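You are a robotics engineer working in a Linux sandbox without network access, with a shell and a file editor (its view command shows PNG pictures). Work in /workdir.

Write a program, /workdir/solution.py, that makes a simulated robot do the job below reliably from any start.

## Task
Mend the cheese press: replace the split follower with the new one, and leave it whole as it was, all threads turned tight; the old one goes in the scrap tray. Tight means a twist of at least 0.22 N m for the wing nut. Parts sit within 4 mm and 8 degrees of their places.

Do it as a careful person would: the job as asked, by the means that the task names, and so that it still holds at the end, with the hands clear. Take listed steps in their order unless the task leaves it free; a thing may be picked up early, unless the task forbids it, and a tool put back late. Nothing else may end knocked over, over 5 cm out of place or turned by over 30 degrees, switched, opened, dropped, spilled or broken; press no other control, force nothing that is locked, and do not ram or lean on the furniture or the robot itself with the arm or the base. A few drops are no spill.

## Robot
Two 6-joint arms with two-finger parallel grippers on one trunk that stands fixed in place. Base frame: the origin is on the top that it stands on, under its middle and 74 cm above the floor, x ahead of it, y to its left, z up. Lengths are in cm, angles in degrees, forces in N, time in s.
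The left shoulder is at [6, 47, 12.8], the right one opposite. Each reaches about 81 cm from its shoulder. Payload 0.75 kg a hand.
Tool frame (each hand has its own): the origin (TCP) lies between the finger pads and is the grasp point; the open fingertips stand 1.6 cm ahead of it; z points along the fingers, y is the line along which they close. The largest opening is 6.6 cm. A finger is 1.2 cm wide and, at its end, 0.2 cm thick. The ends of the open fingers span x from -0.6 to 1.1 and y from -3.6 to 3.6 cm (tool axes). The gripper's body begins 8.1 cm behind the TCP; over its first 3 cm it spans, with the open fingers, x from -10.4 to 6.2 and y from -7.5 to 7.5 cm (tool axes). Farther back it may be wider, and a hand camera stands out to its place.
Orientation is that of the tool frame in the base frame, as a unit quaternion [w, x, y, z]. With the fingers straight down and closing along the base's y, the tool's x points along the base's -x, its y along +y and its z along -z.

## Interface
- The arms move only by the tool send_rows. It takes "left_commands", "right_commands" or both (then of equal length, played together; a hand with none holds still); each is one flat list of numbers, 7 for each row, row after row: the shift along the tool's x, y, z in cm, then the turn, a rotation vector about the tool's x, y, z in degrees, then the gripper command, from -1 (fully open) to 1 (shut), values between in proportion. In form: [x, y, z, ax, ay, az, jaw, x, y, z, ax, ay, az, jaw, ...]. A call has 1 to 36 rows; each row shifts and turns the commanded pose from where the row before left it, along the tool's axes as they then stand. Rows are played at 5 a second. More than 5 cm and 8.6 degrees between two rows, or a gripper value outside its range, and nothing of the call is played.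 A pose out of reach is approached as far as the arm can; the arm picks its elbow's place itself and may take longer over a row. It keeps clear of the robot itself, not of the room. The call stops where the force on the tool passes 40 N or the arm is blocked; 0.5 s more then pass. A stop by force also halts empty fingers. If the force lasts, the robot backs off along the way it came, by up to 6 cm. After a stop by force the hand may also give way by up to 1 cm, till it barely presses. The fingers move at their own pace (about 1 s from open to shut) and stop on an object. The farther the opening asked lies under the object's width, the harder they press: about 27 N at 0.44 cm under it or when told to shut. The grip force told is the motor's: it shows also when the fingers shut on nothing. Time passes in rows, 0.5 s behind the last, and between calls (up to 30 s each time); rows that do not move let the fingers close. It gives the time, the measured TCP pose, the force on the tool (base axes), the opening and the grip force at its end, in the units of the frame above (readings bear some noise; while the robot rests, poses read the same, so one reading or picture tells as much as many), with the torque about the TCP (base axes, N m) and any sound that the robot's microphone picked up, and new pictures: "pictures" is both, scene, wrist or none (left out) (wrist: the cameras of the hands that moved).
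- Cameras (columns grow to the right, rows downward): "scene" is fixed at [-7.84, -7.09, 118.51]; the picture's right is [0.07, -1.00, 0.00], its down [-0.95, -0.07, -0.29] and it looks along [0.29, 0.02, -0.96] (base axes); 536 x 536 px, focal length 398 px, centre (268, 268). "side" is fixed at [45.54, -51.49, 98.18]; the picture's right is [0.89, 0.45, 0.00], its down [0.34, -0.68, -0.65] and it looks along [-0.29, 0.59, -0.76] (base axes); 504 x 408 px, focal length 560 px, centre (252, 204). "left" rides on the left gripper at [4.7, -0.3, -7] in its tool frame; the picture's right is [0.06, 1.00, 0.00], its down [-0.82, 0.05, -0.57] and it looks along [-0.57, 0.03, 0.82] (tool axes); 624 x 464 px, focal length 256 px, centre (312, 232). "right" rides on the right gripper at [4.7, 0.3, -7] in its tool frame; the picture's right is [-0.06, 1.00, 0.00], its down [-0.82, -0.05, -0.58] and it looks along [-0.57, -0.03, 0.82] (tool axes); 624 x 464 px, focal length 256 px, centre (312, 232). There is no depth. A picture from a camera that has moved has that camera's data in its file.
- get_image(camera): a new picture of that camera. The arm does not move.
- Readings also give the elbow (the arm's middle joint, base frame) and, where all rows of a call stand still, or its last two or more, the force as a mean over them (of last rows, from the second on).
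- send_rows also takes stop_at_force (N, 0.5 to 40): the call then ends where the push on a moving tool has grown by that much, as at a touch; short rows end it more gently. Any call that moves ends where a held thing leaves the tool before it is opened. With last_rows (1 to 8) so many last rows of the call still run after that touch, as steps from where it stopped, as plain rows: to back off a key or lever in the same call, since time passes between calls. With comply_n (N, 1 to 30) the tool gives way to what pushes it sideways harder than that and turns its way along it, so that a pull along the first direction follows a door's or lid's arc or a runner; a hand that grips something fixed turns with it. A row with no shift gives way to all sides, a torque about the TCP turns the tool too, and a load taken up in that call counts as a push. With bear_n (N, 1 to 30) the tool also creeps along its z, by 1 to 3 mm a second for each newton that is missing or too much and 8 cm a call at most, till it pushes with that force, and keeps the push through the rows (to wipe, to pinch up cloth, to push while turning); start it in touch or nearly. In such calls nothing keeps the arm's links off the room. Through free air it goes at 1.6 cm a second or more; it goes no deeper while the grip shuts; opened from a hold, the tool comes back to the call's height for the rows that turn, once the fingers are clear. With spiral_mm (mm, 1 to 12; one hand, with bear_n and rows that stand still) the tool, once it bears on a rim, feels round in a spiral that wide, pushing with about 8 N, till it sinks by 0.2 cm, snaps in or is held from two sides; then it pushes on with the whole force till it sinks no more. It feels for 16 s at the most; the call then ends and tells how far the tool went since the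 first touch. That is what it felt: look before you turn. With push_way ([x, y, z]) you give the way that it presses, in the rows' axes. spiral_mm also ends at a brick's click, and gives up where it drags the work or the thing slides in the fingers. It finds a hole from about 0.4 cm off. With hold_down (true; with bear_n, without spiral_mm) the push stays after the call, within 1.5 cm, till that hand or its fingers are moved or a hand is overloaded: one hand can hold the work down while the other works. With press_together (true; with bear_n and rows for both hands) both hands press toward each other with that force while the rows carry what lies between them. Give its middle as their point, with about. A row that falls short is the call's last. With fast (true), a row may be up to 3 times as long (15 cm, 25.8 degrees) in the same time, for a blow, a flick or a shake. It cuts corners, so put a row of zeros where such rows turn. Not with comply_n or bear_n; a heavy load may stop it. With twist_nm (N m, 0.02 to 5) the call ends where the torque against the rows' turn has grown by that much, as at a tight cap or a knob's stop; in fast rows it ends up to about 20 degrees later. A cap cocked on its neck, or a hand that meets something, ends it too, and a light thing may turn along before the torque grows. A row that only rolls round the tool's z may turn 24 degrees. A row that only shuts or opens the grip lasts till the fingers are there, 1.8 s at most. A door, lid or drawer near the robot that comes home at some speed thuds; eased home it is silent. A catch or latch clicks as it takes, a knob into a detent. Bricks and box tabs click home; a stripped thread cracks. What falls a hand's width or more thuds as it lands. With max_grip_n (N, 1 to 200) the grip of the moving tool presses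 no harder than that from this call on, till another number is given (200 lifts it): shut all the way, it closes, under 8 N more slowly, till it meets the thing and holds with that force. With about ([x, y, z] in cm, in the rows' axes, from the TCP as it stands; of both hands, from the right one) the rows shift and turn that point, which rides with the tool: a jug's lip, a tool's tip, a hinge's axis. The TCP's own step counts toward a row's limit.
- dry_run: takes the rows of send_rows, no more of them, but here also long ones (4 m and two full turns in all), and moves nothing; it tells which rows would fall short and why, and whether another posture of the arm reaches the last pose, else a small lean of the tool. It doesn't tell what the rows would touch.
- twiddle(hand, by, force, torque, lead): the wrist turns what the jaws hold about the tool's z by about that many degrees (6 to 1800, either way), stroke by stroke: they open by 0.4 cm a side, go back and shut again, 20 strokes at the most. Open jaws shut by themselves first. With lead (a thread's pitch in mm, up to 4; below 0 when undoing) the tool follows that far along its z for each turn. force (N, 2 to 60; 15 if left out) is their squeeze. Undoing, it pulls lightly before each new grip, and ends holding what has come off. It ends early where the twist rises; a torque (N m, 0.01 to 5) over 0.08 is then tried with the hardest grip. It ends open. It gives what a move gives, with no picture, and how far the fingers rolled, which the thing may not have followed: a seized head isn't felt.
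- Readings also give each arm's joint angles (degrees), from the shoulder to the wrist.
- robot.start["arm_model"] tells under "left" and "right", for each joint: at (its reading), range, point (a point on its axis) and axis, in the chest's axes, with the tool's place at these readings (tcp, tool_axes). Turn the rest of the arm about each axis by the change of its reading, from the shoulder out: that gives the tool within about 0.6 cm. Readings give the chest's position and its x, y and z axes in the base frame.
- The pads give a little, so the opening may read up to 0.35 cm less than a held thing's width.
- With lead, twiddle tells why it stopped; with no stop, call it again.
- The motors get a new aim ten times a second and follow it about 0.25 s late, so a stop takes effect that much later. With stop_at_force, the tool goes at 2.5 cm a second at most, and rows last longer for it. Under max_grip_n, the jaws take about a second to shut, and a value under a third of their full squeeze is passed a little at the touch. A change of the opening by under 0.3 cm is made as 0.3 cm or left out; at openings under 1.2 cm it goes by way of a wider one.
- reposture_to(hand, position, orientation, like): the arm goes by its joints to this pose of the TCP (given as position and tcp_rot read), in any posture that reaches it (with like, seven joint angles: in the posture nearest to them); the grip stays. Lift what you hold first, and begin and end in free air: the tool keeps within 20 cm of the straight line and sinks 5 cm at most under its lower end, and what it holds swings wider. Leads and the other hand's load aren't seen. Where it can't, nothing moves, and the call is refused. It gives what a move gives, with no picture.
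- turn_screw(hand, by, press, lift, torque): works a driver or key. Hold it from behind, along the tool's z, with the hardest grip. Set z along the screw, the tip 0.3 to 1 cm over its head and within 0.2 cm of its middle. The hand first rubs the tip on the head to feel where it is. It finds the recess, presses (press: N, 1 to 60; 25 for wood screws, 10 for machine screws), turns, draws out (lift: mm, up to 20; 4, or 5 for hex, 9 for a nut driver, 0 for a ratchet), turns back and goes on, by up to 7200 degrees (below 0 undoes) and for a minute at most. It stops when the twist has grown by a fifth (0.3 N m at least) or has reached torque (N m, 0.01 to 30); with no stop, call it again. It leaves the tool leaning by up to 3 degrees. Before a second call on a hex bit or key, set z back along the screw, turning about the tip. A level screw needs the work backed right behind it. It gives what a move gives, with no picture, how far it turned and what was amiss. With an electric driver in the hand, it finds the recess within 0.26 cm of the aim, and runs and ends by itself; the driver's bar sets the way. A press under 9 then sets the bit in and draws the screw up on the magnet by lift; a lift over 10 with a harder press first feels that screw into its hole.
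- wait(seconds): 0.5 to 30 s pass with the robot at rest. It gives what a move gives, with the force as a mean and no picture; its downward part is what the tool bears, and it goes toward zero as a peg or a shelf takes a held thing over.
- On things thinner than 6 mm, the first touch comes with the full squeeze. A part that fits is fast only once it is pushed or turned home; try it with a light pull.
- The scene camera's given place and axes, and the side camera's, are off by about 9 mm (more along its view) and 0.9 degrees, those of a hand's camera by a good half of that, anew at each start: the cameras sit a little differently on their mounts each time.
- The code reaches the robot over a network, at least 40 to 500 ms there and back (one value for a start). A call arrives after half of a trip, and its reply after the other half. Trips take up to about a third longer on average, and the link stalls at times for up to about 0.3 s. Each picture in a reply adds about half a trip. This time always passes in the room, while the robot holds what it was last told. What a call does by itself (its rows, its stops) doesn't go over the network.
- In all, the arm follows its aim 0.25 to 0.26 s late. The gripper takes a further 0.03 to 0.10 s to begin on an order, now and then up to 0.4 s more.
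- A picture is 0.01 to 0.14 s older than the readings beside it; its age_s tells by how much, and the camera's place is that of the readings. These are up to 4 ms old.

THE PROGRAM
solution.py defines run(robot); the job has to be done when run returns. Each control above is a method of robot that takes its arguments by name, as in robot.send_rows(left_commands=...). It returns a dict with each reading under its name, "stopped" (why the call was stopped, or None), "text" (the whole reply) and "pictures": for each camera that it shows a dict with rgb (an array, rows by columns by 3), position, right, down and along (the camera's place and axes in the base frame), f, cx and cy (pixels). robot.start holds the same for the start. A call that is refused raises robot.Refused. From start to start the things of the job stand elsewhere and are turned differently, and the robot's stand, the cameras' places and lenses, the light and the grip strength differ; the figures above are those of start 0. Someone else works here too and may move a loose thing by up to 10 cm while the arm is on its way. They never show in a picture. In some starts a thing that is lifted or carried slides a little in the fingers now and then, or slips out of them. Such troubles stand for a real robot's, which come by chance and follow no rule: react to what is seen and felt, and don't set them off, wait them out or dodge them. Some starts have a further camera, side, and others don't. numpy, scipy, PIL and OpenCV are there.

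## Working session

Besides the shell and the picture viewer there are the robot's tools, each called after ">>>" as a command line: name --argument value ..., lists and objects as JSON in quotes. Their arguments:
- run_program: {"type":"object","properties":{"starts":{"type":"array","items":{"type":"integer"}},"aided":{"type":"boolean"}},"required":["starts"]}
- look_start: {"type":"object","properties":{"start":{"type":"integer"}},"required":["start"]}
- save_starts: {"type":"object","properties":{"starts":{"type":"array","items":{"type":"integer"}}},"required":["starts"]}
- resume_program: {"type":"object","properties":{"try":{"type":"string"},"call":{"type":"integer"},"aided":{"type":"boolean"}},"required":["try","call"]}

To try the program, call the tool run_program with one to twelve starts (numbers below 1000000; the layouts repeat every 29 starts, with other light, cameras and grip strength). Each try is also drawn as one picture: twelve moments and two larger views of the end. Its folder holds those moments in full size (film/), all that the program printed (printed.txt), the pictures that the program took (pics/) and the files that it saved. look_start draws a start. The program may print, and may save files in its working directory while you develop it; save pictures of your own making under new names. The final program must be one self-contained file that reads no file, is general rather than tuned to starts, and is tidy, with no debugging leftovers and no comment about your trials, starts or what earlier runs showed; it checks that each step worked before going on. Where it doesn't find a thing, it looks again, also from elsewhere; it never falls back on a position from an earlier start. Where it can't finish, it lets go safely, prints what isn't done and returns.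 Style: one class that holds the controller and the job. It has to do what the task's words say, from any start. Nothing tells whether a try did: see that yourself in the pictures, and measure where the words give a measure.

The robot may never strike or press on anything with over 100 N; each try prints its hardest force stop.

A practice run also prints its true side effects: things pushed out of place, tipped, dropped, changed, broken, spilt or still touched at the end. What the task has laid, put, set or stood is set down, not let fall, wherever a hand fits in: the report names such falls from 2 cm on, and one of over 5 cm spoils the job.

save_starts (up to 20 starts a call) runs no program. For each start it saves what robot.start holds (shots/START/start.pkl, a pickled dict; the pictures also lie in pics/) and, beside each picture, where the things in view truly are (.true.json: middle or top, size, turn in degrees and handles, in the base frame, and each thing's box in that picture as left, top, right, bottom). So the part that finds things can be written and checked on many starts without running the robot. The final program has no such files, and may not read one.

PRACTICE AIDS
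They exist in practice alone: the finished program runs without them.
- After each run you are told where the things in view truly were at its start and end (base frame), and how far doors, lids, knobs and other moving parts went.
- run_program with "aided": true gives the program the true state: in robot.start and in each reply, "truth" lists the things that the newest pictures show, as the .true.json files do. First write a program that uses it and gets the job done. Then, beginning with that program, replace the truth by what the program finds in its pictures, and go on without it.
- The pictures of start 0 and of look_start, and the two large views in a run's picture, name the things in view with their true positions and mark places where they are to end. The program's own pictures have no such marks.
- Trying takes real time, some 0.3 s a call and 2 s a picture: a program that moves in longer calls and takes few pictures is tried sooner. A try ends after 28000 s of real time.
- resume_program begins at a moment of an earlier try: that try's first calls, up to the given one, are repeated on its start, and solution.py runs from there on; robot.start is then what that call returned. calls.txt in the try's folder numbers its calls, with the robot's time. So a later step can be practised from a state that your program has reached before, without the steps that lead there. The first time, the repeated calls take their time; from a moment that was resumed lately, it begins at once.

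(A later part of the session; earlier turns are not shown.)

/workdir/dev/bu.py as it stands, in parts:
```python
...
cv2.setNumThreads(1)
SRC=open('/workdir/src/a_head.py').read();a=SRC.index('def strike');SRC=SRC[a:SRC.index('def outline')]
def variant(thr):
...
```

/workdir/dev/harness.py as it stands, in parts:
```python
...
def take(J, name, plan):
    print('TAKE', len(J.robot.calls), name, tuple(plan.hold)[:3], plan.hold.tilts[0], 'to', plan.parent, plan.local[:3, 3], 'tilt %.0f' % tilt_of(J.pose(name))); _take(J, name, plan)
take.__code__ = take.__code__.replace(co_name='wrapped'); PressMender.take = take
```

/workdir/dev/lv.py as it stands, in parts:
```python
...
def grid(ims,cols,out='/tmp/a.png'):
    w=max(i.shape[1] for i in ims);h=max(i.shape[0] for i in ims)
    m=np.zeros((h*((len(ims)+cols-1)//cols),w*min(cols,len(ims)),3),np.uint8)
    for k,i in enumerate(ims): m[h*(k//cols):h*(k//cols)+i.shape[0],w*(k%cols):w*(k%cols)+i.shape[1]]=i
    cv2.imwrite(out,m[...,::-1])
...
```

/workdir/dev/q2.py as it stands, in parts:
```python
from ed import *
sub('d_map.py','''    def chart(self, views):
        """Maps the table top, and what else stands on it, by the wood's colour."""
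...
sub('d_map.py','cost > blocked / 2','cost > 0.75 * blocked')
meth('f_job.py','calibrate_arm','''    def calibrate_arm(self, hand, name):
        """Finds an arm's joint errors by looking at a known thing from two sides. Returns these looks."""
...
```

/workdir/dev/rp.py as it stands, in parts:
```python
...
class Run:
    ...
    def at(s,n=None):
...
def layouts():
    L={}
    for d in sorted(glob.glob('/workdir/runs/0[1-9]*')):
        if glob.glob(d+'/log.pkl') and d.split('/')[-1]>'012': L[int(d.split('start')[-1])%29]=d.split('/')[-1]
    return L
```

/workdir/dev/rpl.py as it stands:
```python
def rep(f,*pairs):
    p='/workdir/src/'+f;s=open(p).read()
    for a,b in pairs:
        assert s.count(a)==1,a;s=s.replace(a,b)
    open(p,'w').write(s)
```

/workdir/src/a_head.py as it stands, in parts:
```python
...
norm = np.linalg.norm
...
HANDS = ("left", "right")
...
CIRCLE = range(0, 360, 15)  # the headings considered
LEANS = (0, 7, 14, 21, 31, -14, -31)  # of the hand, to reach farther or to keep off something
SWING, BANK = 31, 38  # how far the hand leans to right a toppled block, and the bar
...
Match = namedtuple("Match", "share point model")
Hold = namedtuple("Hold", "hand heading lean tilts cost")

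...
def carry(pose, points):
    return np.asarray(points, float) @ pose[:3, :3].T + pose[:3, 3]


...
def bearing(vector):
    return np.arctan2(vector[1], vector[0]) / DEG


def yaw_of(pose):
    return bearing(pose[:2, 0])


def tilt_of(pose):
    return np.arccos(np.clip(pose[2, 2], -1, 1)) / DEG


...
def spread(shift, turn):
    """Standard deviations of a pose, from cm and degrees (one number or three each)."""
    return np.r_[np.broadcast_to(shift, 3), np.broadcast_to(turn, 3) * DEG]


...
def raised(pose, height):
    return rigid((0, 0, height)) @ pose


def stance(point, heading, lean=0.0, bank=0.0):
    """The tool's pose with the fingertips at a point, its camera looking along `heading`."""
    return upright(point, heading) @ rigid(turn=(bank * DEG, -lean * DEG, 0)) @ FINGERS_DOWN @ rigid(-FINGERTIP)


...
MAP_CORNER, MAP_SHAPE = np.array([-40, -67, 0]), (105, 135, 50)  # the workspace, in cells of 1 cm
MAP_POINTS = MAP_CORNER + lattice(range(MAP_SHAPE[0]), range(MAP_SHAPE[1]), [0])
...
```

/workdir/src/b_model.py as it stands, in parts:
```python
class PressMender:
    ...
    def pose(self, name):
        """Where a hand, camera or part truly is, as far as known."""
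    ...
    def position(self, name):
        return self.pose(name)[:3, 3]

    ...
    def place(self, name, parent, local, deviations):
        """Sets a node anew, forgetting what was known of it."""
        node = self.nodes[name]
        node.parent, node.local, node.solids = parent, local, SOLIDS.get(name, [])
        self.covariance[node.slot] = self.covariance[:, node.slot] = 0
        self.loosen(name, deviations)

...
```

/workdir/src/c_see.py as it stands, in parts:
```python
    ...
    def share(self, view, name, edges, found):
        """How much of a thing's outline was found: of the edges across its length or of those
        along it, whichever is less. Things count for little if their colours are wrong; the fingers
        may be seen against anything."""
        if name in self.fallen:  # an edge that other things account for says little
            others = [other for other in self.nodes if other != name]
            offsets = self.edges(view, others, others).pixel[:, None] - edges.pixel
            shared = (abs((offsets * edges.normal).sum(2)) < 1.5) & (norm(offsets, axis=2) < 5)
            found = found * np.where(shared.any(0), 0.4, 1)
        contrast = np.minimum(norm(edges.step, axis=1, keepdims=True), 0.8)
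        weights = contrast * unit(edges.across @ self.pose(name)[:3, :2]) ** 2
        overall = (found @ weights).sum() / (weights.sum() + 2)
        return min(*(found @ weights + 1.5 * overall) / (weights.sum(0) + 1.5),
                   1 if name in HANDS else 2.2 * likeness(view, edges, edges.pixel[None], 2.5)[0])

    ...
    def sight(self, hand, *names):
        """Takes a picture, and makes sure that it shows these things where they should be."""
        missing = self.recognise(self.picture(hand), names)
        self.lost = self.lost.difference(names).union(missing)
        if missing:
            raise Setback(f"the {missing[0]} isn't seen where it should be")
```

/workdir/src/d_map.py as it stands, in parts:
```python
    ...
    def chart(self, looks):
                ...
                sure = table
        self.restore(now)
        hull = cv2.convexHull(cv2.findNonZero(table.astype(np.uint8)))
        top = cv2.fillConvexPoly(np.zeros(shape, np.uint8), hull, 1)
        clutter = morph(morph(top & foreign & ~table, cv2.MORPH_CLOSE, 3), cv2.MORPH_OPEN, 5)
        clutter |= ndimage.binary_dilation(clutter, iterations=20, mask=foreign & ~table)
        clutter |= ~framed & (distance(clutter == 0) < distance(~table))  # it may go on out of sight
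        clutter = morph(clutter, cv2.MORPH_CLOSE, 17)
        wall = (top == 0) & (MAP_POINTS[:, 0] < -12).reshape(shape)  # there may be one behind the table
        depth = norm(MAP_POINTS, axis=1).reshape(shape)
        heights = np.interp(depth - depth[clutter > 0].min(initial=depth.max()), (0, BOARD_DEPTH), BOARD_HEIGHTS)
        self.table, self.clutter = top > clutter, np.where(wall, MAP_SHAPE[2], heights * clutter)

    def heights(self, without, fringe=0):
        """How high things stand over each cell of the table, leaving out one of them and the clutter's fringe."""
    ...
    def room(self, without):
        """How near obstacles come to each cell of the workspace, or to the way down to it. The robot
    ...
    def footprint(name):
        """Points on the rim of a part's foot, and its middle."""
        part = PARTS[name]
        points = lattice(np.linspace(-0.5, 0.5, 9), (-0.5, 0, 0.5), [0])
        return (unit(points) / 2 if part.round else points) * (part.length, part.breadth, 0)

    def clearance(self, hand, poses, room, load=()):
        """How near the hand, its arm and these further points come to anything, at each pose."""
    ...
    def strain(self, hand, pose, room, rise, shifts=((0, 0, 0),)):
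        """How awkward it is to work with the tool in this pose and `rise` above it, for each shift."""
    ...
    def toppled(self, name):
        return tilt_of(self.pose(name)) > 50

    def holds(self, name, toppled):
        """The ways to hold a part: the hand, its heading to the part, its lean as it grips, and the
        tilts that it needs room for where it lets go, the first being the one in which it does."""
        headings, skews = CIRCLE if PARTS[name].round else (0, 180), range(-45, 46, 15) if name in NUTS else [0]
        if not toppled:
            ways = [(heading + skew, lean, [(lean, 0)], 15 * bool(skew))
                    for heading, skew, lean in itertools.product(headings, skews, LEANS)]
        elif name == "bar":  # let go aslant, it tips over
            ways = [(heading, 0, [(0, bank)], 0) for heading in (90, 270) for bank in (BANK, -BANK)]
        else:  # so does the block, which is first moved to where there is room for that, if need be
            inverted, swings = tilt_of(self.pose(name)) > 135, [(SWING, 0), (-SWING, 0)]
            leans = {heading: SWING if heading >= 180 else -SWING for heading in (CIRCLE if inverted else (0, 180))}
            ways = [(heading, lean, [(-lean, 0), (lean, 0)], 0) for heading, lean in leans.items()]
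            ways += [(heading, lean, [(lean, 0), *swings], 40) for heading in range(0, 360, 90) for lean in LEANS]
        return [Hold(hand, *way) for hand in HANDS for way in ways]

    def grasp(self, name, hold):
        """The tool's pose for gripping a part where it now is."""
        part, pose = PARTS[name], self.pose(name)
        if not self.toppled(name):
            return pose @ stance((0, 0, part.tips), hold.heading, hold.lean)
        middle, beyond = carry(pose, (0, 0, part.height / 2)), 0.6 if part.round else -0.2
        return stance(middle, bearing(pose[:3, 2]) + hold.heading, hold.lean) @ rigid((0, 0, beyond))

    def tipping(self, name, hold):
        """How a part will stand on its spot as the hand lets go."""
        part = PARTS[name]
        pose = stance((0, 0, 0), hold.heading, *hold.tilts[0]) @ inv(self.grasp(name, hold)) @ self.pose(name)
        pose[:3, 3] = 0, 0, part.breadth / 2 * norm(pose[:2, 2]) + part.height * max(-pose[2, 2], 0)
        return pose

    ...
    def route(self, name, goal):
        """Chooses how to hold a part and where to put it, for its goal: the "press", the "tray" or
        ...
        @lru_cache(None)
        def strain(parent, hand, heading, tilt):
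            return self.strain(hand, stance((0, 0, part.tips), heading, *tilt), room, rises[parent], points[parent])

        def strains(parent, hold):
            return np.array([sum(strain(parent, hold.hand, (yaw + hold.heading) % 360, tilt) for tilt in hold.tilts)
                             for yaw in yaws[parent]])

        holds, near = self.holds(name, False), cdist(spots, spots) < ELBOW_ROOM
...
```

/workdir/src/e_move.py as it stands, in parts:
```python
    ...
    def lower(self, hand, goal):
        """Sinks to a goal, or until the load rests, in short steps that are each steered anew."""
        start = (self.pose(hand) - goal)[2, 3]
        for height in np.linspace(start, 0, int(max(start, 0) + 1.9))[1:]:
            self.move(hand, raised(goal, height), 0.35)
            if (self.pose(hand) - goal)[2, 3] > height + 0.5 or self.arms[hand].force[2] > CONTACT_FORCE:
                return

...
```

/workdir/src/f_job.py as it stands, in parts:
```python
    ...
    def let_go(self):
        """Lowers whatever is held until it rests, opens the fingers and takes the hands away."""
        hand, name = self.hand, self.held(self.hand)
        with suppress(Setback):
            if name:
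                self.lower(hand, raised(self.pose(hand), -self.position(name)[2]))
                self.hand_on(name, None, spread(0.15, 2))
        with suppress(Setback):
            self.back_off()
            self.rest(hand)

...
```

View /tmp/a.png

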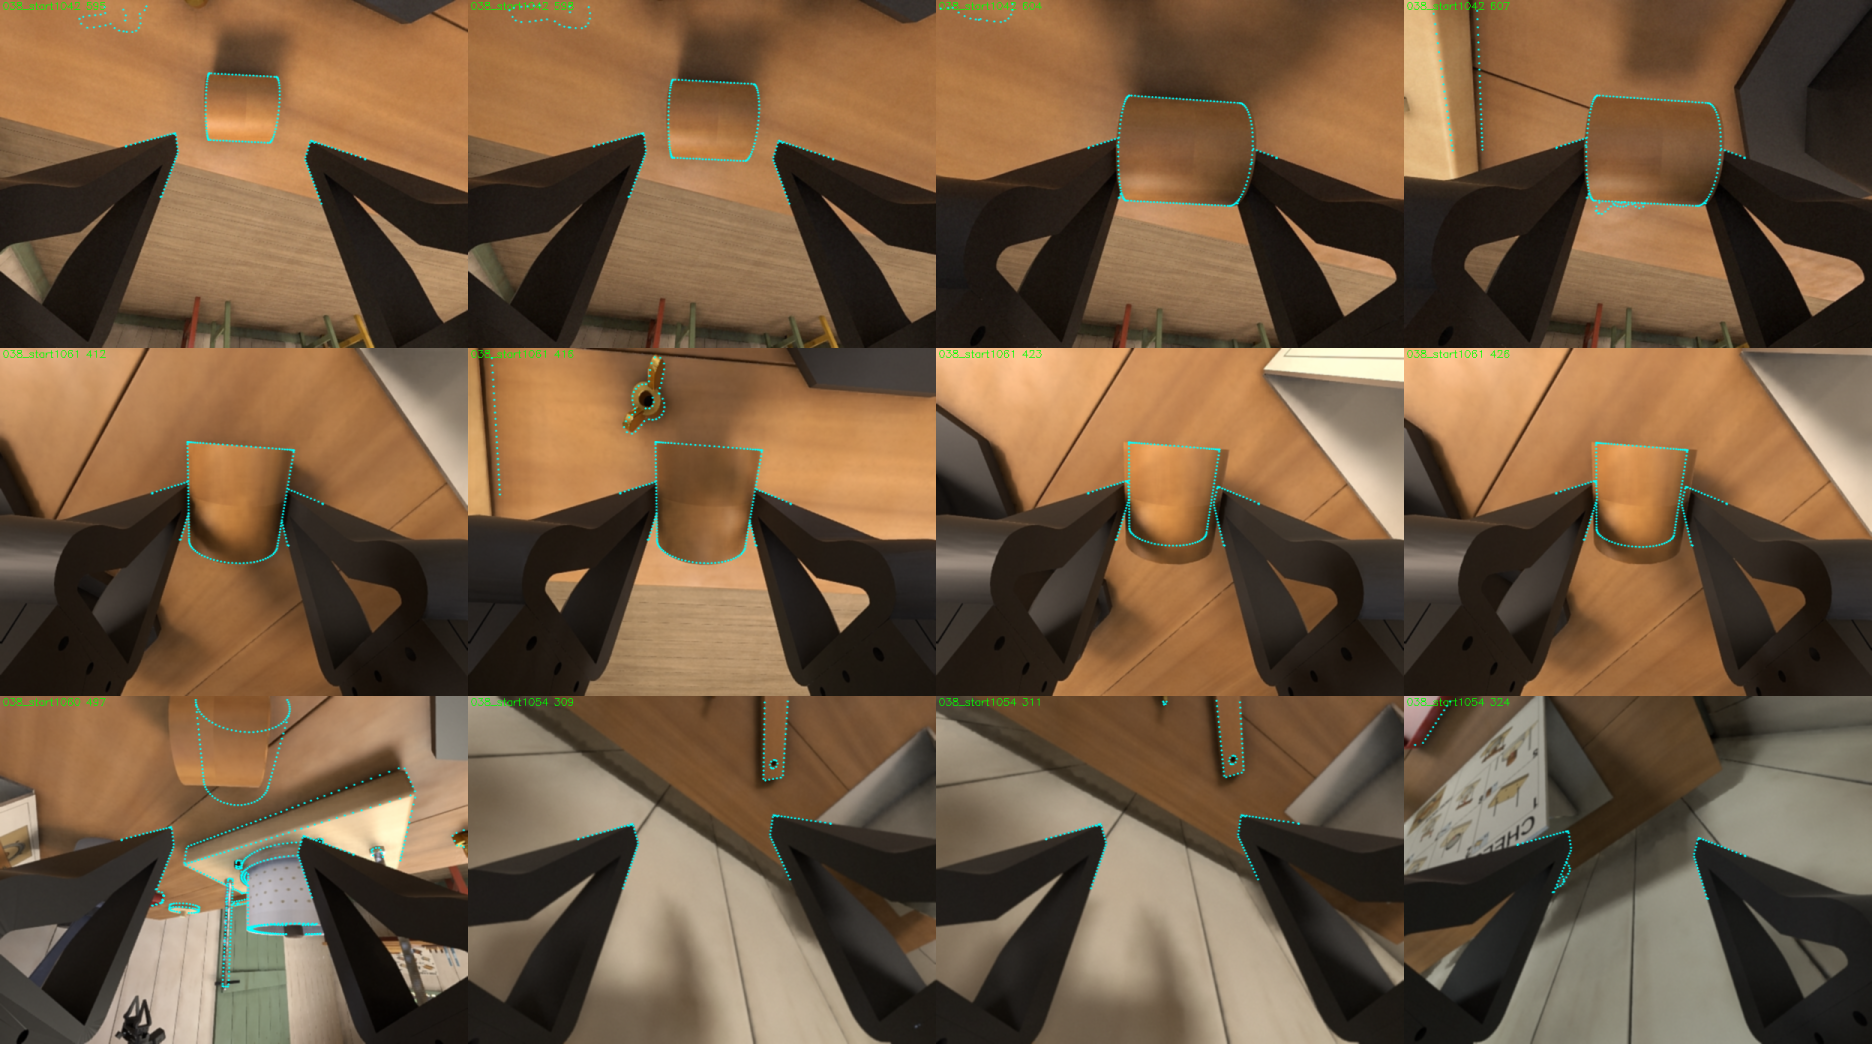

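View /tmp/b.png

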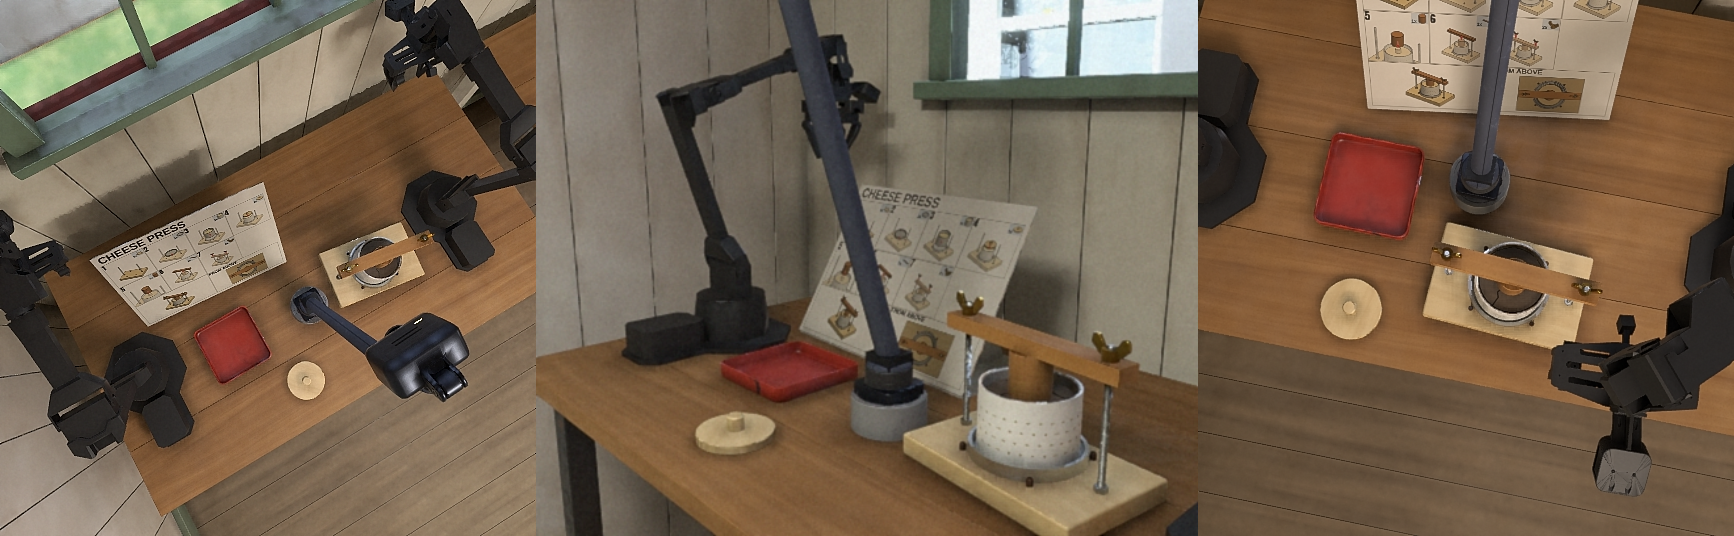

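```bash
cd /workdir; show(){ echo "== $1"; grep -E "^(DROP|SOUGHT|BROUGHT|!!!!)|TAKE.*block|STOP" runs/038_start$1/printed.txt | sed 's/ where it should be//; s/!!!! //' | awk -v a=$2 '{n=($1+0>0)?$1:$2} n+0>=a' | cut -c1-190; }; show 1052 220; show 1044 300; show 1064 555; cd dev; export OMP_NUM_THREADS=1; cat > wl.py <<'EOF'
from rp import *
L=layouts();ims=[]
for k in sorted(L):
    R=Run(L[k]);J,_=R.at();X=MAP_POINTS[:,0].reshape(MAP_SHAPE[:2]);c=(J.clutter>0)&(J.clutter<45)
    lf=[t['centre'] for cc in R.calls for t in (cc[2].get('truth') or []) if t['name']=='leaflet'][:1]
    print(k,L[k],'clutter x %.0f'%(X[c].mean() if c.any() else np.nan),c.sum(),'table x',X[J.table].min(),X[J.table].max(),lf)
    im=np.zeros((*MAP_SHAPE[:2],3),np.uint8);im[J.table]=(200,140,85);im[c]=(255,255,255);im[J.clutter>45]=(90,90,200);im[(J.heights(None)>1)&(J.clutter==0)]=(0,120,0)
    im=cv2.resize(im[::-1,::-1],None,fx=2,fy=2,interpolation=0);cv2.putText(im,str(k),(2,14),0,.5,(0,255,0));ims.append(im)
grid(ims,6)
EOF
python3 wl.py
```

```text
== 1052
Setback 224 the block slipped out of the fingers
DROP 224 block row 7 from [ 9.35 15.21 16.48] to ([12.5, 19.3, 12.9], 'tilt', 94, [9.5, 16.4], 'press', [2.0, -2.3])
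SOUGHT 230  | base [-0.6  -0.07 -0.05] y-0.6 None [ 9.1  20.43  0.  ]
SOUGHT 263  | block [ 3.2  -1.39 -7.58] tilt 90.0/94 None [14.82 15.57  5.32]
TAKE 263 block ('left', 270, -14) (-14, 0) to None [29. 19.  0.] tilt 90
Setback 265 the block isn't seen
SOUGHT 287  | block [ 3.07 -1.57 -7.58] tilt 90.0/94 None [14.68 15.39  5.32]
TAKE 287 block ('left', 90, -14) (-14, 0) to None [29. 19.  0.] tilt 90
Setback 289 the block isn't seen
SOUGHT 315  | block [ 1.98 -3.66 -7.58] tilt 90.0/94 None [13.05 13.59  5.32]
TAKE 315 block ('left', 90, 7) (7, 0) to None [29. 19.  0.] tilt 90
Setback 317 the block isn't seen
SOUGHT 345  | block [ 2.95 -1.77 -7.58] tilt 90.0/94 None [14.51 15.22  5.32]
TAKE 345 block ('left', 270, -14) (-14, 0) to None [29. 19.  0.] tilt 90
Setback 347 the block isn't seen
SOUGHT 387  | block [-16.72 -11.35 -10.48] tilt 90.0/94 None [-3.92  5.47  2.42]
Unfinished 387 the block can't be brought to the table
== 1044
Setback 307 the block slipped out of the fingers
DROP 307 block row 13 from [11.27 22.82 16.81] to ([8.3, 23.1, 13.6], 'tilt', 48, [9.7, 17.5], 'press', [-1.0, 2.9])
SOUGHT 313  | base [ 0.31  0.09 -0.05] y0.1 None [10.91 21.18  0.  ]
Setback 411 the left hand was held up on its way
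SOUGHT 450  | block [-14.36 -33.21 -11.18] tilt 90.0/48 None [-8.44 -9.34  2.42]
TAKE 450 block ('right', 0, -31) (31, 0) to None [16. -8.  0.] tilt 90
Setback 452 the block isn't seen
SOUGHT 460  | block [-16.29 -22.35 -11.18] tilt 90.0/48 None [-10.49   0.87   2.42]
Unfinished 460 the block can't be brought to the press
== 1064
Setback 560 the block slipped out of the fingers
DROP 560 block row 4 from [ 9.71 18.1  19.39] to ([15.8, 20.1, 16.0], 'tilt', 0, [13.5, 18.5], 'press', [-0.1, 0.0])
SOUGHT 566  | base [-0.04 -0.39 -0.06] y-0.3 None [15.76 19.82 -0.01]
SOUGHT 571  | block [-10.38  -2.57 -13.5 ] tilt 179.5/0 None [ 5.42 17.55  5.  ]
TAKE 571 block ('left', 90, 14) (14, 0) to None [-16.  28.   0.] tilt 180
SOUGHT 595  | block [-0.04  0.03  0.  ] tilt 179.5/180 None [-16.03  28.01   5.  ]
TAKE 595 block ('left', 90, -31) (31, 0) to None [-16.  28.   0.] tilt 180
SOUGHT 618  | block [-0.04  0.09 -0.  ] tilt 90.5/90 None [-15.15  29.76   2.42]
TAKE 618 block ('left', 0, -31) (31, 0) to None [-16.  28.   0.] tilt 91
SOUGHT 643  | block [-0.06 -0.04 -0.  ] None [-14.56  28.16  -0.  ]
TAKE 643 block ('left', 105, 0) (0, 0) to None [-16.  26.   0.] tilt 0
BROUGHT 662 block table  | block [-0.12  0.04 -0.01]
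TAKE 662 block ('left', 105, 0) (0, 0) to base [ 0.   0.  10.2] tilt 0
Setback 675 the block slipped out of the fingers
DROP 675 block row 13 from [-1.67 18.27 19.76] to ([-5.8, 6.0, 2.4], 'tilt', 90, [-0.9, 5.7], 'press', [-6.8, 24.9])
SOUGHT 682  | block [-0.34 -0.04 -0.  ] tilt 90.5/90 None [-5.28  8.3   2.42]
Unfinished 682 the block can't be brought to the press
0 038_start1044 clutter x -24 1593 table x -39.0 34.0 [[-20.6, 8.5, 13.3]]
1 033_start1016 clutter x -24 1555 table x -39.0 33.0 [[-16.6, -6.8, 13.3]]
2 037_start1046 clutter x -19 804 table x -35.0 38.0 [[-18.3, -13.4, 13.3]]
3 037_start1047 clutter x -19 602 table x -28.0 33.0 [[-21.4, 8.8, 13.3]]
4 034_start1019 clutter x 51 1341 table x -8.0 61.0 [[45.7, 3.3, 13.3]]
5 037_start1049 clutter x 52 1161 table x -8.0 64.0 [[48.9, 12.5, 13.3]]
6 033_start1021 clutter x -17 904 table x -33.0 38.0 [[-17.3, -8.7, 13.3]]
7 038_start1051 clutter x -27 1162 table x -39.0 33.0 [[-23.8, 8.7, 13.3]]
8 038_start1052 clutter x -19 1220 table x -35.0 33.0 [[-18.1, 4.0, 13.3]]
9 034_start1024 clutter x -17 706 table x -30.0 33.0 [[-19.6, 3.9, 13.3]]
10 038_start1054 clutter x 26 1036 table x -28.0 43.0 [[24.8, 19.2, 13.3]]
11 034_start1026 clutter x -23 1579 table x -39.0 33.0 [[-19.3, 5.4, 13.3]]
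12 037_start1056 clutter x 51 1248 table x -9.0 59.0 [[46.5, 5.5, 13.3]]
13 034_start1028 clutter x -20 1017 table x -34.0 38.0 [[-18.8, -10.4, 13.3]]
14 037_start1058 clutter x 50 1397 table x -8.0 63.0 [[44.6, -2.9, 13.3]]
15 038_start1059 clutter x -23 969 table x -34.0 33.0 [[-21.1, 1.2, 13.3]]
16 038_start1060 clutter x -16 628 table x -24.0 38.0 [[-17.8, -12.7, 13.3]]
17 038_start1061 clutter x -20 762 table x -30.0 33.0 [[-20.3, 0.7, 13.3]]
18 038_start1062 clutter x -20 846 table x -34.0 38.0 [[-19.4, 5.1, 13.3]]
19 038_start1063 clutter x -27 1196 table x -39.0 34.0 [[-22.7, -3.7, 13.3]]
20 038_start1064 clutter x -20 924 table x -34.0 33.0 [[-19.1, -9.1, 13.3]]
21 035_start1036 clutter x -25 1319 table x -39.0 34.0 [[-19.9, 1.4, 13.3]]
22 035_start1037 clutter x -26 1445 table x -40.0 33.0 [[-19.0, 1.9, 13.3]]
23 035_start1038 clutter x -26 1225 table x -39.0 33.0 [[-21.8, -1.5, 13.3]]
24 035_start1039 clutter x -22 1065 table x -37.0 33.0 [[-18.4, 9.1, 13.3]]
25 029_start112 clutter x -27 812 table x -39.0 33.0 [[-24.7, -5.4, 13.3]]
26 037_start1041 clutter x 52 1152 table x -8.0 59.0 [[49.0, 10.1, 13.3]]
27 038_start1042 clutter x -23 892 table x -38.0 34.0 [[-22.4, -2.2, 13.3]]
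28 038_start1043 clutter x -21 1282 table x -34.0 38.0 [[-16.2, 1.3, 13.3]]
```

View /tmp/a.png

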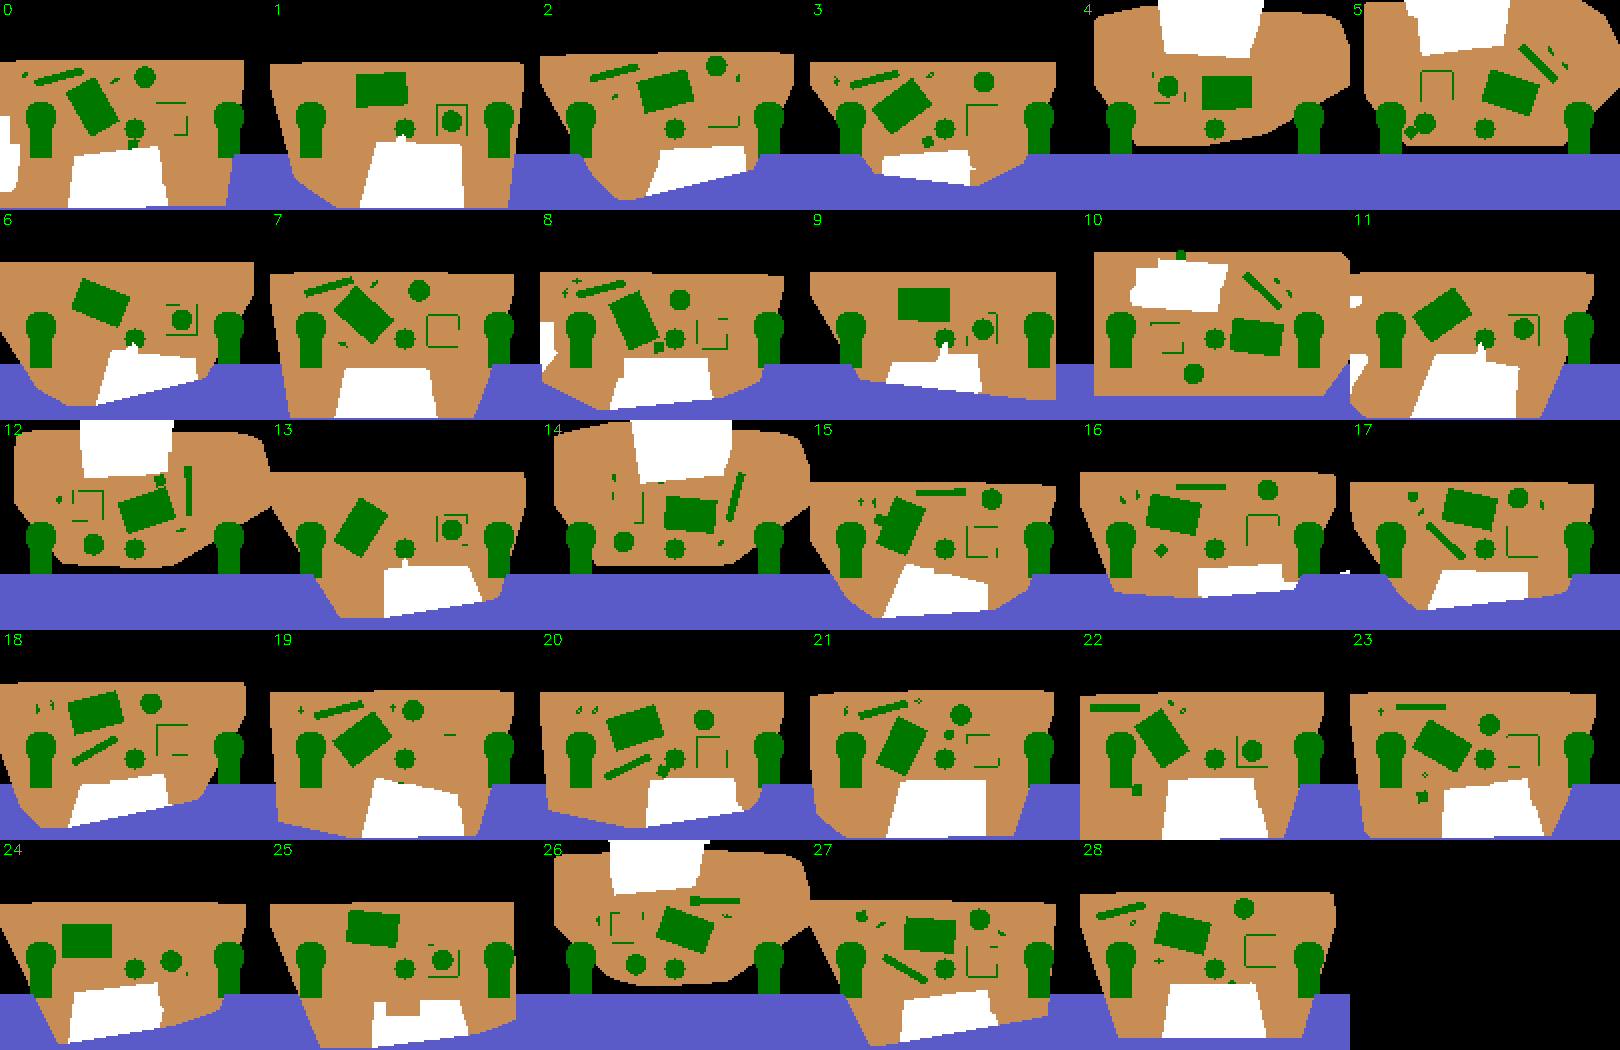

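```bash
cd /workdir; cp -r src src_bak_038; cd dev; python3 - <<'EOF'
from rpl import rep
rep('a_head.py',('Hold = namedtuple("Hold", "hand heading lean tilts cost")','Hold = namedtuple("Hold", "hand heading lean stances cost")'))
rep('c_see.py',("""        along it, whichever is less. Things count for little if their colours are wrong; the fingers
        may be seen against anything.\"\"\"""","""        along it, whichever is less. Things count for little if their colours are wrong, but the
        fingers, and what lies toppled between them, may be seen against anything.\"\"\""""),
("""        overall = (found @ weights).sum() / (weights.sum() + 2)
""","""        overall = (found @ weights).sum() / (weights.sum() + 2)
        exempt = name in HANDS or self.nodes[name].parent in HANDS and self.toppled(name)
"""),
("1 if name in HANDS else 2.2 *","1 if exempt else 2.2 *"))
rep('d_map.py',("""        wall = (top == 0) & (MAP_POINTS[:, 0] < -12).reshape(shape)  # there may be one behind the table
""","""        ahead = MAP_POINTS[:, 0].reshape(shape)
        wall = (top == 0) & (ahead < -12)  # there may be one behind the table, and one beyond the leaflet
        wall |= (ahead > ahead[top > 0].max()) & (ahead[clutter > 0].sum() > 0)
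"""),
("""        tilts that it needs room for where it lets go, the first being the one in which it does.\"\"\"""",
"""        stances that it needs room for where it lets go, the first being the one in which it does.\"\"\""""),
("""            ways = [(heading + skew, lean, [(lean, 0)], 15 * bool(skew))""","""            ways = [(heading + skew, lean, [(heading + skew, lean)], 15 * bool(skew))"""),
("""[(heading, 0, [(0, bank)], 0) for""","""[(heading, 0, [(heading, 0, bank)], 0) for"""),
("""            inverted, swings = tilt_of(self.pose(name)) > 135, [(SWING, 0), (-SWING, 0)]
            leans = {heading: SWING if heading >= 180 else -SWING for heading in (CIRCLE if inverted else (0, 180))}
            ways = [(heading, lean, [(-lean, 0), (lean, 0)], 0) for heading, lean in leans.items()]
            ways += [(heading, lean, [(lean, 0), *swings], 40) for heading in range(0, 360, 90) for lean in LEANS]
""","""            inverted = tilt_of(self.pose(name)) > 135
            leans = {heading: SWING if heading >= 180 else -SWING for heading in (CIRCLE if inverted else (0, 180))}
            swings = {heading: [(heading, -lean), (heading, lean)] for heading, lean in leans.items()}
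            ways = [(heading, lean, swings[heading], 0) for heading, lean in leans.items()]
            ways += [(heading, lean, [(heading, lean), (later, leans[later]), *swings[later]], 40)
                     for heading, lean, later in itertools.product(range(0, 360, 90), LEANS, (0, 180))]
"""),
("pose = stance((0, 0, 0), hold.heading, *hold.tilts[0]) @","pose = stance((0, 0, 0), *hold.stances[0]) @"),
("""        def strain(parent, hand, heading, tilt):
""","""        def strain(parent, hand, heading, *tilt):
"""),
("""            return np.array([sum(strain(parent, hold.hand, (yaw + hold.heading) % 360, tilt) for tilt in hold.tilts)
                             for yaw in yaws[parent]])
""","""            return np.sum([[strain(parent, hold.hand, (yaw + heading) % 360, *tilt) for yaw in yaws[parent]]
                           for heading, *tilt in hold.stances], 0)
"""))
rep('f_job.py',("""                self.lower(hand, raised(self.pose(hand), -self.position(name)[2]))
""","""                self.lower(hand, raised(self.pose(hand), -carry(self.pose(name), self.footprint(name))[:, 2].min()))
"""))
EOF
sed -i 's/plan.hold.tilts\[0\]/plan.hold.stances[0]/' harness.py; grep -n "\.tilts" *.py | grep -v final_036 | head; ./build.sh final; awk 'length>120{print FILENAME": "FNR}' ../src/*.py
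export OMP_NUM_THREADS=1; cat > rt.py <<'EOF'
from rp import *
for a in sys.argv[1:]:
    r,n=a.split(':');R=Run(r);J,v=R.at([s[0] for s in R.snaps if s[0]>=int(n)][0]) 
    t=time.time();p=J.route('block','table')
    print(a,'at',J.position('block'),'tilt %.0f axis %.0f'%(tilt_of(J.pose('block')),bearing(J.pose('block')[:3,2])),p and (tuple(p.hold),p.local[:3,3],yaw_of(p.local)),'%.1fs'%(time.time()-t))
    for i in range(3):
        if not p or p.hold.cost==0: break
        J.place('block',None,p.local@J.tipping('block',p.hold),spread(.1,1));J.spots.pop('block');p=J.route('block','table');print('   then',p and (tuple(p.hold),p.local[:3,3],yaw_of(p.local)))
EOF
python3 rt.py 038_start1060:450 038_start1060:527 038_start1060:600 038_start1061:405 038_start1061:528 038_start1042:569 038_start1042:594 038_start1064:572 038_start1064:596
```

```text
x6.py:6:        print('TAKE', len(R.calls), name, tuple(plan.hold)[:3], plan.hold.tilts[0], 'to', plan.parent, plan.local[:3, 3], 'tilt %.0f' % tilt_of(J.pose(name)))
038_start1060:450 at [-12.47  24.14   2.42] tilt 90 axis -173 (('left', 180, 0, [(180, 0), (180, 31), (180, -31), (180, 31)], 40), array([-3., 25.,  0.]), np.float64(45.0)) 2.0s
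   then (('left', 180, 0, [(180, 0), (180, 31), (180, -31), (180, 31)], 40), array([-3., 25.,  0.]), np.float64(45.0))
   then (('left', 180, 0, [(180, 0), (180, 31), (180, -31), (180, 31)], 40), array([-3., 25.,  0.]), np.float64(45.0))
   then (('left', 180, 0, [(180, 0), (180, 31), (180, -31), (180, 31)], 40), array([-3., 25.,  0.]), np.float64(45.0))
038_start1060:527 at [-2.95 25.17  2.42] tilt 90 axis 45 (('left', 180, 0, [(180, 0), (180, 31), (180, -31), (180, 31)], 40), array([-3., 25.,  0.]), np.float64(45.0)) 1.8s
   then (('left', 180, 0, [(180, 0), (180, 31), (180, -31), (180, 31)], 40), array([-3., 25.,  0.]), np.float64(45.0))
   then (('left', 180, 0, [(180, 0), (180, 31), (180, -31), (180, 31)], 40), array([-3., 25.,  0.]), np.float64(45.0))
   then (('left', 180, 0, [(180, 0), (180, 31), (180, -31), (180, 31)], 40), array([-3., 25.,  0.]), np.float64(45.0))
038_start1060:600 at [-2.18 24.34  2.42] tilt 90 axis 45 (('left', 180, 0, [(180, 0), (180, 31), (180, -31), (180, 31)], 40), array([-3., 25.,  0.]), np.float64(45.0)) 1.9s
   then (('left', 180, 0, [(180, 0), (180, 31), (180, -31), (180, 31)], 40), array([-3., 25.,  0.]), np.float64(45.0))
   then (('left', 180, 0, [(180, 0), (180, 31), (180, -31), (180, 31)], 40), array([-3., 25.,  0.]), np.float64(45.0))
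   then (('left', 180, 0, [(180, 0), (180, 31), (180, -31), (180, 31)], 40), array([-3., 25.,  0.]), np.float64(45.0))
038_start1061:405 at [-12.02  32.51   2.42] tilt 90 axis -53 (('left', 180, -14, [(180, -14), (180, 31), (180, -31), (180, 31)], 40), array([26., 36.,  0.]), np.float64(180.0)) 1.6s
   then (('left', 90, 0, [(90, 0), (0, -31), (0, 31), (0, -31)], 40), array([26., 36.,  0.]), np.float64(-59.99999999999999))
   then (('left', 0, -31, [(0, 31), (0, -31)], 0), array([26., 36.,  0.]), np.float64(0.0))
038_start1061:528 at [25.96 36.06  2.42] tilt 90 axis 180 (('left', 90, 0, [(90, 0), (0, -31), (0, 31), (0, -31)], 40), array([26., 36.,  0.]), np.float64(-59.99999999999999)) 1.7s
   then (('left', 0, -31, [(0, 31), (0, -31)], 0), array([26., 36.,  0.]), np.float64(0.0))
038_start1042:569 at [10.31 18.54  5.32] tilt 90 axis -77 (('left', 270, -14, [(270, -14), (0, -31), (0, 31), (0, -31)], 40), array([27., 39.,  0.]), np.float64(14.999999999999998)) 1.8s
   then (('left', 0, -31, [(0, 31), (0, -31)], 0), array([15., 29.,  0.]), np.float64(14.999999999999998))
038_start1042:594 at [26.06 38.99  2.42] tilt 90 axis 104 (('left', 180, 31, [(180, -31), (180, 31)], 0), array([15., 29.,  0.]), np.float64(-165.0)) 1.9s
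038_start1064:572 at [ 5.42 17.55  5.  ] tilt 180 axis -81 (('left', 90, 14, [(90, 14), (180, 31), (180, -31), (180, 31)], 40), array([-16.,  28.,   0.]), np.float64(29.999999999999996)) 1.7s
   then (('left', 180, 31, [(180, -31), (180, 31)], 0), array([-16.,  28.,   0.]), np.float64(29.999999999999996))
038_start1064:596 at [-16.03  28.01   5.  ] tilt 180 axis 120 (('left', 90, -31, [(90, 31), (90, -31)], 0), array([-16.,  28.,   0.]), np.float64(119.99999999999999)) 1.8s
```

```bash
cd /workdir; export OMP_NUM_THREADS=1; for d in runs/0[12]* runs/03[0-6]*; do f=$d/printed.txt; [ -f $f ] || continue; grep -q "^DROP" $f && continue; grep -E "held thing left|slipped out" $f | head -4 | sed "s|^|${d#runs/} |" | cut -c1-150; done | tail -70
```

```text
012_start33 127 t244 turn_nut/stroke/grip r 2 [ 17.78 -16.24  19.31] F [0.7 1.5 1.7] Tz -0.02 w 1.58 STOP stopped in row 2 (right hand): the held thin
012_start33 144 t272 turn_nut/stroke/grip r 2 [ 18.07 -16.43  19.24] F [0.9 2.  2.3] Tz 0.02 w 1.58 STOP stopped in row 2 (right hand): the held thing
012_start33 153 t286 turn_nut/stroke/grip r 2 [ 18.17 -16.35  19.21] F [0.7 2.4 1.6] Tz 0.0 w 1.58 STOP stopped in row 2 (right hand): the held thing 
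012_start38 207 t415 bring/take/rise/move l 9 [17.16 10.32 17.81] F [ 1.7 -4.3  2.2] Tz 0.0 w 0.0 STOP stopped in row 9 (left hand): the held thing le
012_start38 !!!! Setback 207 the block slipped out of the fingers
012_start38     raise Setback(f"the {name} slipped out of the fingers")
012_start38 <run_path>.Setback: the block slipped out of the fingers
013_start32 413 t682 bring/put/reach/travel l 23 [27.51 35.76 21.28] F [ 0.1 -0.2  0.9] Tz 0.01 w 0.0 STOP stopped in row 8 (left hand): the held thin
013_start32 !!!! Setback 413 the bar slipped out of the fingers
013_start32 Setback: the bar slipped out of the fingers.
013_start38 248 t497 bring/put/reach/travel r 33 [16.25  4.59 23.07] F [-0.2  2.6  1.8] Tz -0.08 w 0.0 STOP stopped in row 5 (right hand): the held th
013_start38 !!!! Setback 248 the split follower slipped out of the fingers
013_start38 Setback: the split follower slipped out of the fingers.
016_start42 271 t582 bring/put/reach/travel r 22 [23.43 -7.16 10.1 ] F [-1.1 -2.8 -1.2] Tz -0.04 w 0.0 STOP stopped in row 9 (right hand): the held th
016_start42 !!!! Setback 271 the split follower slipped out of the fingers
016_start42 Setback: the split follower slipped out of the fingers.
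016_start54 294 t583 bring/put/reach/travel r 12 [20.19 -6.05  8.65] F [-1.4 -5.4 -2.3] Tz -0.01 w 0.0 STOP stopped in row 9 (right hand): the held th
016_start54 !!!! Setback 294 the new follower slipped out of the fingers
016_start54 Setback: the new follower slipped out of the fingers.
020_start32 332 t614 put/insert/reach/travel l 20 [21.06 37.16 19.98] F [ 0.2 -0.1 -1.2] Tz 0.03 w 0.0 STOP stopped in row 7 (left hand): the held thi
020_start32 !!!! Setback 332 the block slipped out of the fingers
020_start32 Setback: the block slipped out of the fingers.
020_start54 312 t672 bring/take/rise/move l 7 [18.34 -5.67  4.75] F [  2.9 -12.    2.2] Tz 0.03 w 0.0 STOP stopped in row 7 (left hand): the held thin
020_start54 !!!! Setback 312 the new follower slipped out of the fingers
020_start54 Setback: the new follower slipped out of the fingers.
021_start104 314 t678 put/insert/reach/travel l 31 [25.92 40.22 14.75] F [ 0.2 -0.2  0.2] Tz -0.01 w 0.0 STOP stopped in row 4 (left hand): the held t
021_start104 !!!! Setback 314 the block slipped out of the fingers
021_start104 Setback: the block slipped out of the fingers.
029_start114 269 t521 bring/take/rise/move r 10 [16.36  8.14 14.99] F [-0.6  2.  -1. ] Tz -0.05 w 0.0 STOP stopped in row 10 (right hand): the held th
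029_start114 !!!! Setback 269 the split follower slipped out of the fingers
029_start114 Setback: the split follower slipped out of the fingers.
029_start114 385 t786 put/insert/reach/travel l 27 [-2.32 28.53 12.51] F [ 1.9  2.4 -1.5] Tz 0.01 w 0.0 STOP stopped in row 4 (left hand): the held th
031_start184 392 t832 put/insert/reach/travel r 30 [ 30.07 -18.15  14.77] F [1.3 1.9 0.2] Tz -0.03 w 0.0 STOP stopped in row 5 (right hand): the held 
031_start184 !!!! Setback 392 the bar slipped out of the fingers
031_start184 Setback: the bar slipped out of the fingers.
032_start1001 Setback: the block slipped out of the fingers.
033_start1001 318 t595 bring/take/rise/move l 7 [15.79  1.21  5.15] F [-0.3  1.8 -0.2] Tz 0.02 w 0.0 STOP stopped in row 7 (left hand): the held thing
033_start1001 !!!! Setback 318 the new follower slipped out of the fingers
033_start1001 Setback: the new follower slipped out of the fingers.
033_start1013 254 t535 bring/put/reach/travel r 30 [14.91  0.5  26.96] F [ 0.7 -0.3 -1. ] Tz 0.03 w 0.0 STOP stopped in row 8 (right hand): the held t
033_start1013 !!!! Setback 254 the split follower slipped out of the fingers
033_start1013 Setback: the split follower slipped out of the fingers.
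036_start2001 Setback: the split follower slipped out of the fingers.
036_start2006 Setback: the new follower slipped out of the fingers.
036_start2007 Setback: the new follower slipped out of the fingers.
036_start2008 Setback: the bar slipped out of the fingers.
```

```bash
cd /workdir/dev; export OMP_NUM_THREADS=1; cat > rt2.py <<'EOF'
from rp import *
for r,n in (('038_start1060',527),('038_start1061',528)):
    R=Run(r);J,v=R.at([s[0] for s in R.snaps if s[0]>=int(n)][0]);room=J.room('block')
    for h in J.holds('block',True):
        if h.hand=='left' and (h.cost==0 or h.lean==0):
            g=J.grasp('block',h);c=carry(J.pose('block'),(0,0,2.5));yaw=bearing(J.pose('block')[:3,2])
            e=stance((*c[:2],3),yaw+h.heading,h.lean)
            print(tuple(h)[:3],J.strain('left',g,room,6),J.strain('left',e,room,6),'gap',J.clearance('left',np.array([g,e]),room),'wrist',norm(carry(g,(0,0,-20))-J.arms['left'].shoulder),g[:3,3],e[:3,3])
EOF
python3 rt2.py
```

```text
('left', 0, -31) [inf] [inf] gap [-2.09 -2.3 ] wrist 14.215351963138087 [-0.58 27.58  3.08] [-0.36 27.8   4.17]
('left', 180, 31) [inf] [inf] gap [3.93 4.11] wrist 14.864894656653709 [-1.08 27.07  3.51] [-0.86 27.29  4.6 ]
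('left', 0, 0) [52.95] [48.42] gap [0.59 0.71] wrist 23.491652087909383 [-0.9  27.25  3.44] [-0.9  27.25  4.62]
('left', 0, 0) [52.95] [48.42] gap [0.59 0.71] wrist 23.491652087909383 [-0.9  27.25  3.44] [-0.9  27.25  4.62]
('left', 90, 0) [2.07] [2.07] gap [5.53 5.68] wrist 23.676631077220662 [-1.5  27.25  3.44] [-1.5  27.25  4.62]
('left', 90, 0) [2.07] [2.07] gap [5.53 5.68] wrist 23.676631077220662 [-1.5  27.25  3.44] [-1.5  27.25  4.62]
('left', 180, 0) [0.39] [0.39] gap [5.29 5.29] wrist 24.17337295210703 [-1.49 26.65  3.44] [-1.49 26.65  4.62]
('left', 180, 0) [0.39] [0.39] gap [5.29 5.29] wrist 24.17337295210703 [-1.49 26.65  3.44] [-1.49 26.65  4.62]
('left', 270, 0) [5.27] [3.1] gap [2.88 3.28] wrist 23.992224126458677 [-0.9  26.66  3.44] [-0.9  26.66  4.62]
('left', 270, 0) [5.27] [3.1] gap [2.88 3.28] wrist 23.992224126458677 [-0.9  26.66  3.44] [-0.9  26.66  4.62]
('left', 0, -31) [inf] [inf] gap [-0.43 -0.73] wrist 14.582537691626294 [22.57 36.08  3.08] [22.27 36.08  4.17]
('left', 180, 31) [inf] [inf] gap [3.66 2.92] wrist 15.129011230683266 [23.29 36.08  3.51] [22.99 36.08  4.6 ]
('left', 0, 0) [49.44] [44.07] gap [0.65 0.79] wrist 22.867085882453765 [23.04 36.08  3.44] [23.04 36.08  4.62]
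('left', 0, 0) [49.44] [44.07] gap [0.65 0.79] wrist 22.867085882453765 [23.04 36.08  3.44] [23.04 36.08  4.62]
('left', 90, 0) [0.11] [0.11] gap [5.34 5.53] wrist 23.382072419281805 [23.46 35.66  3.44] [23.46 35.66  4.62]
('left', 90, 0) [0.11] [0.11] gap [5.34 5.53] wrist 23.382072419281805 [23.46 35.66  3.44] [23.46 35.66  4.62]
('left', 180, 0) [0.01] [0.01] gap [7.58 7.87] wrist 23.50157033082422 [23.88 36.08  3.44] [23.88 36.08  4.62]
('left', 180, 0) [0.01] [0.01] gap [7.58 7.87] wrist 23.50157033082422 [23.88 36.08  3.44] [23.88 36.08  4.62]
('left', 270, 0) [2.25] [2.22] gap [4.38 4.42] wrist 22.98926084391698 [23.46 36.5   3.44] [23.46 36.5   4.62]
('left', 270, 0) [2.25] [2.22] gap [4.38 4.42] wrist 22.98926084391698 [23.46 36.5   3.44] [23.46 36.5   4.62]
```

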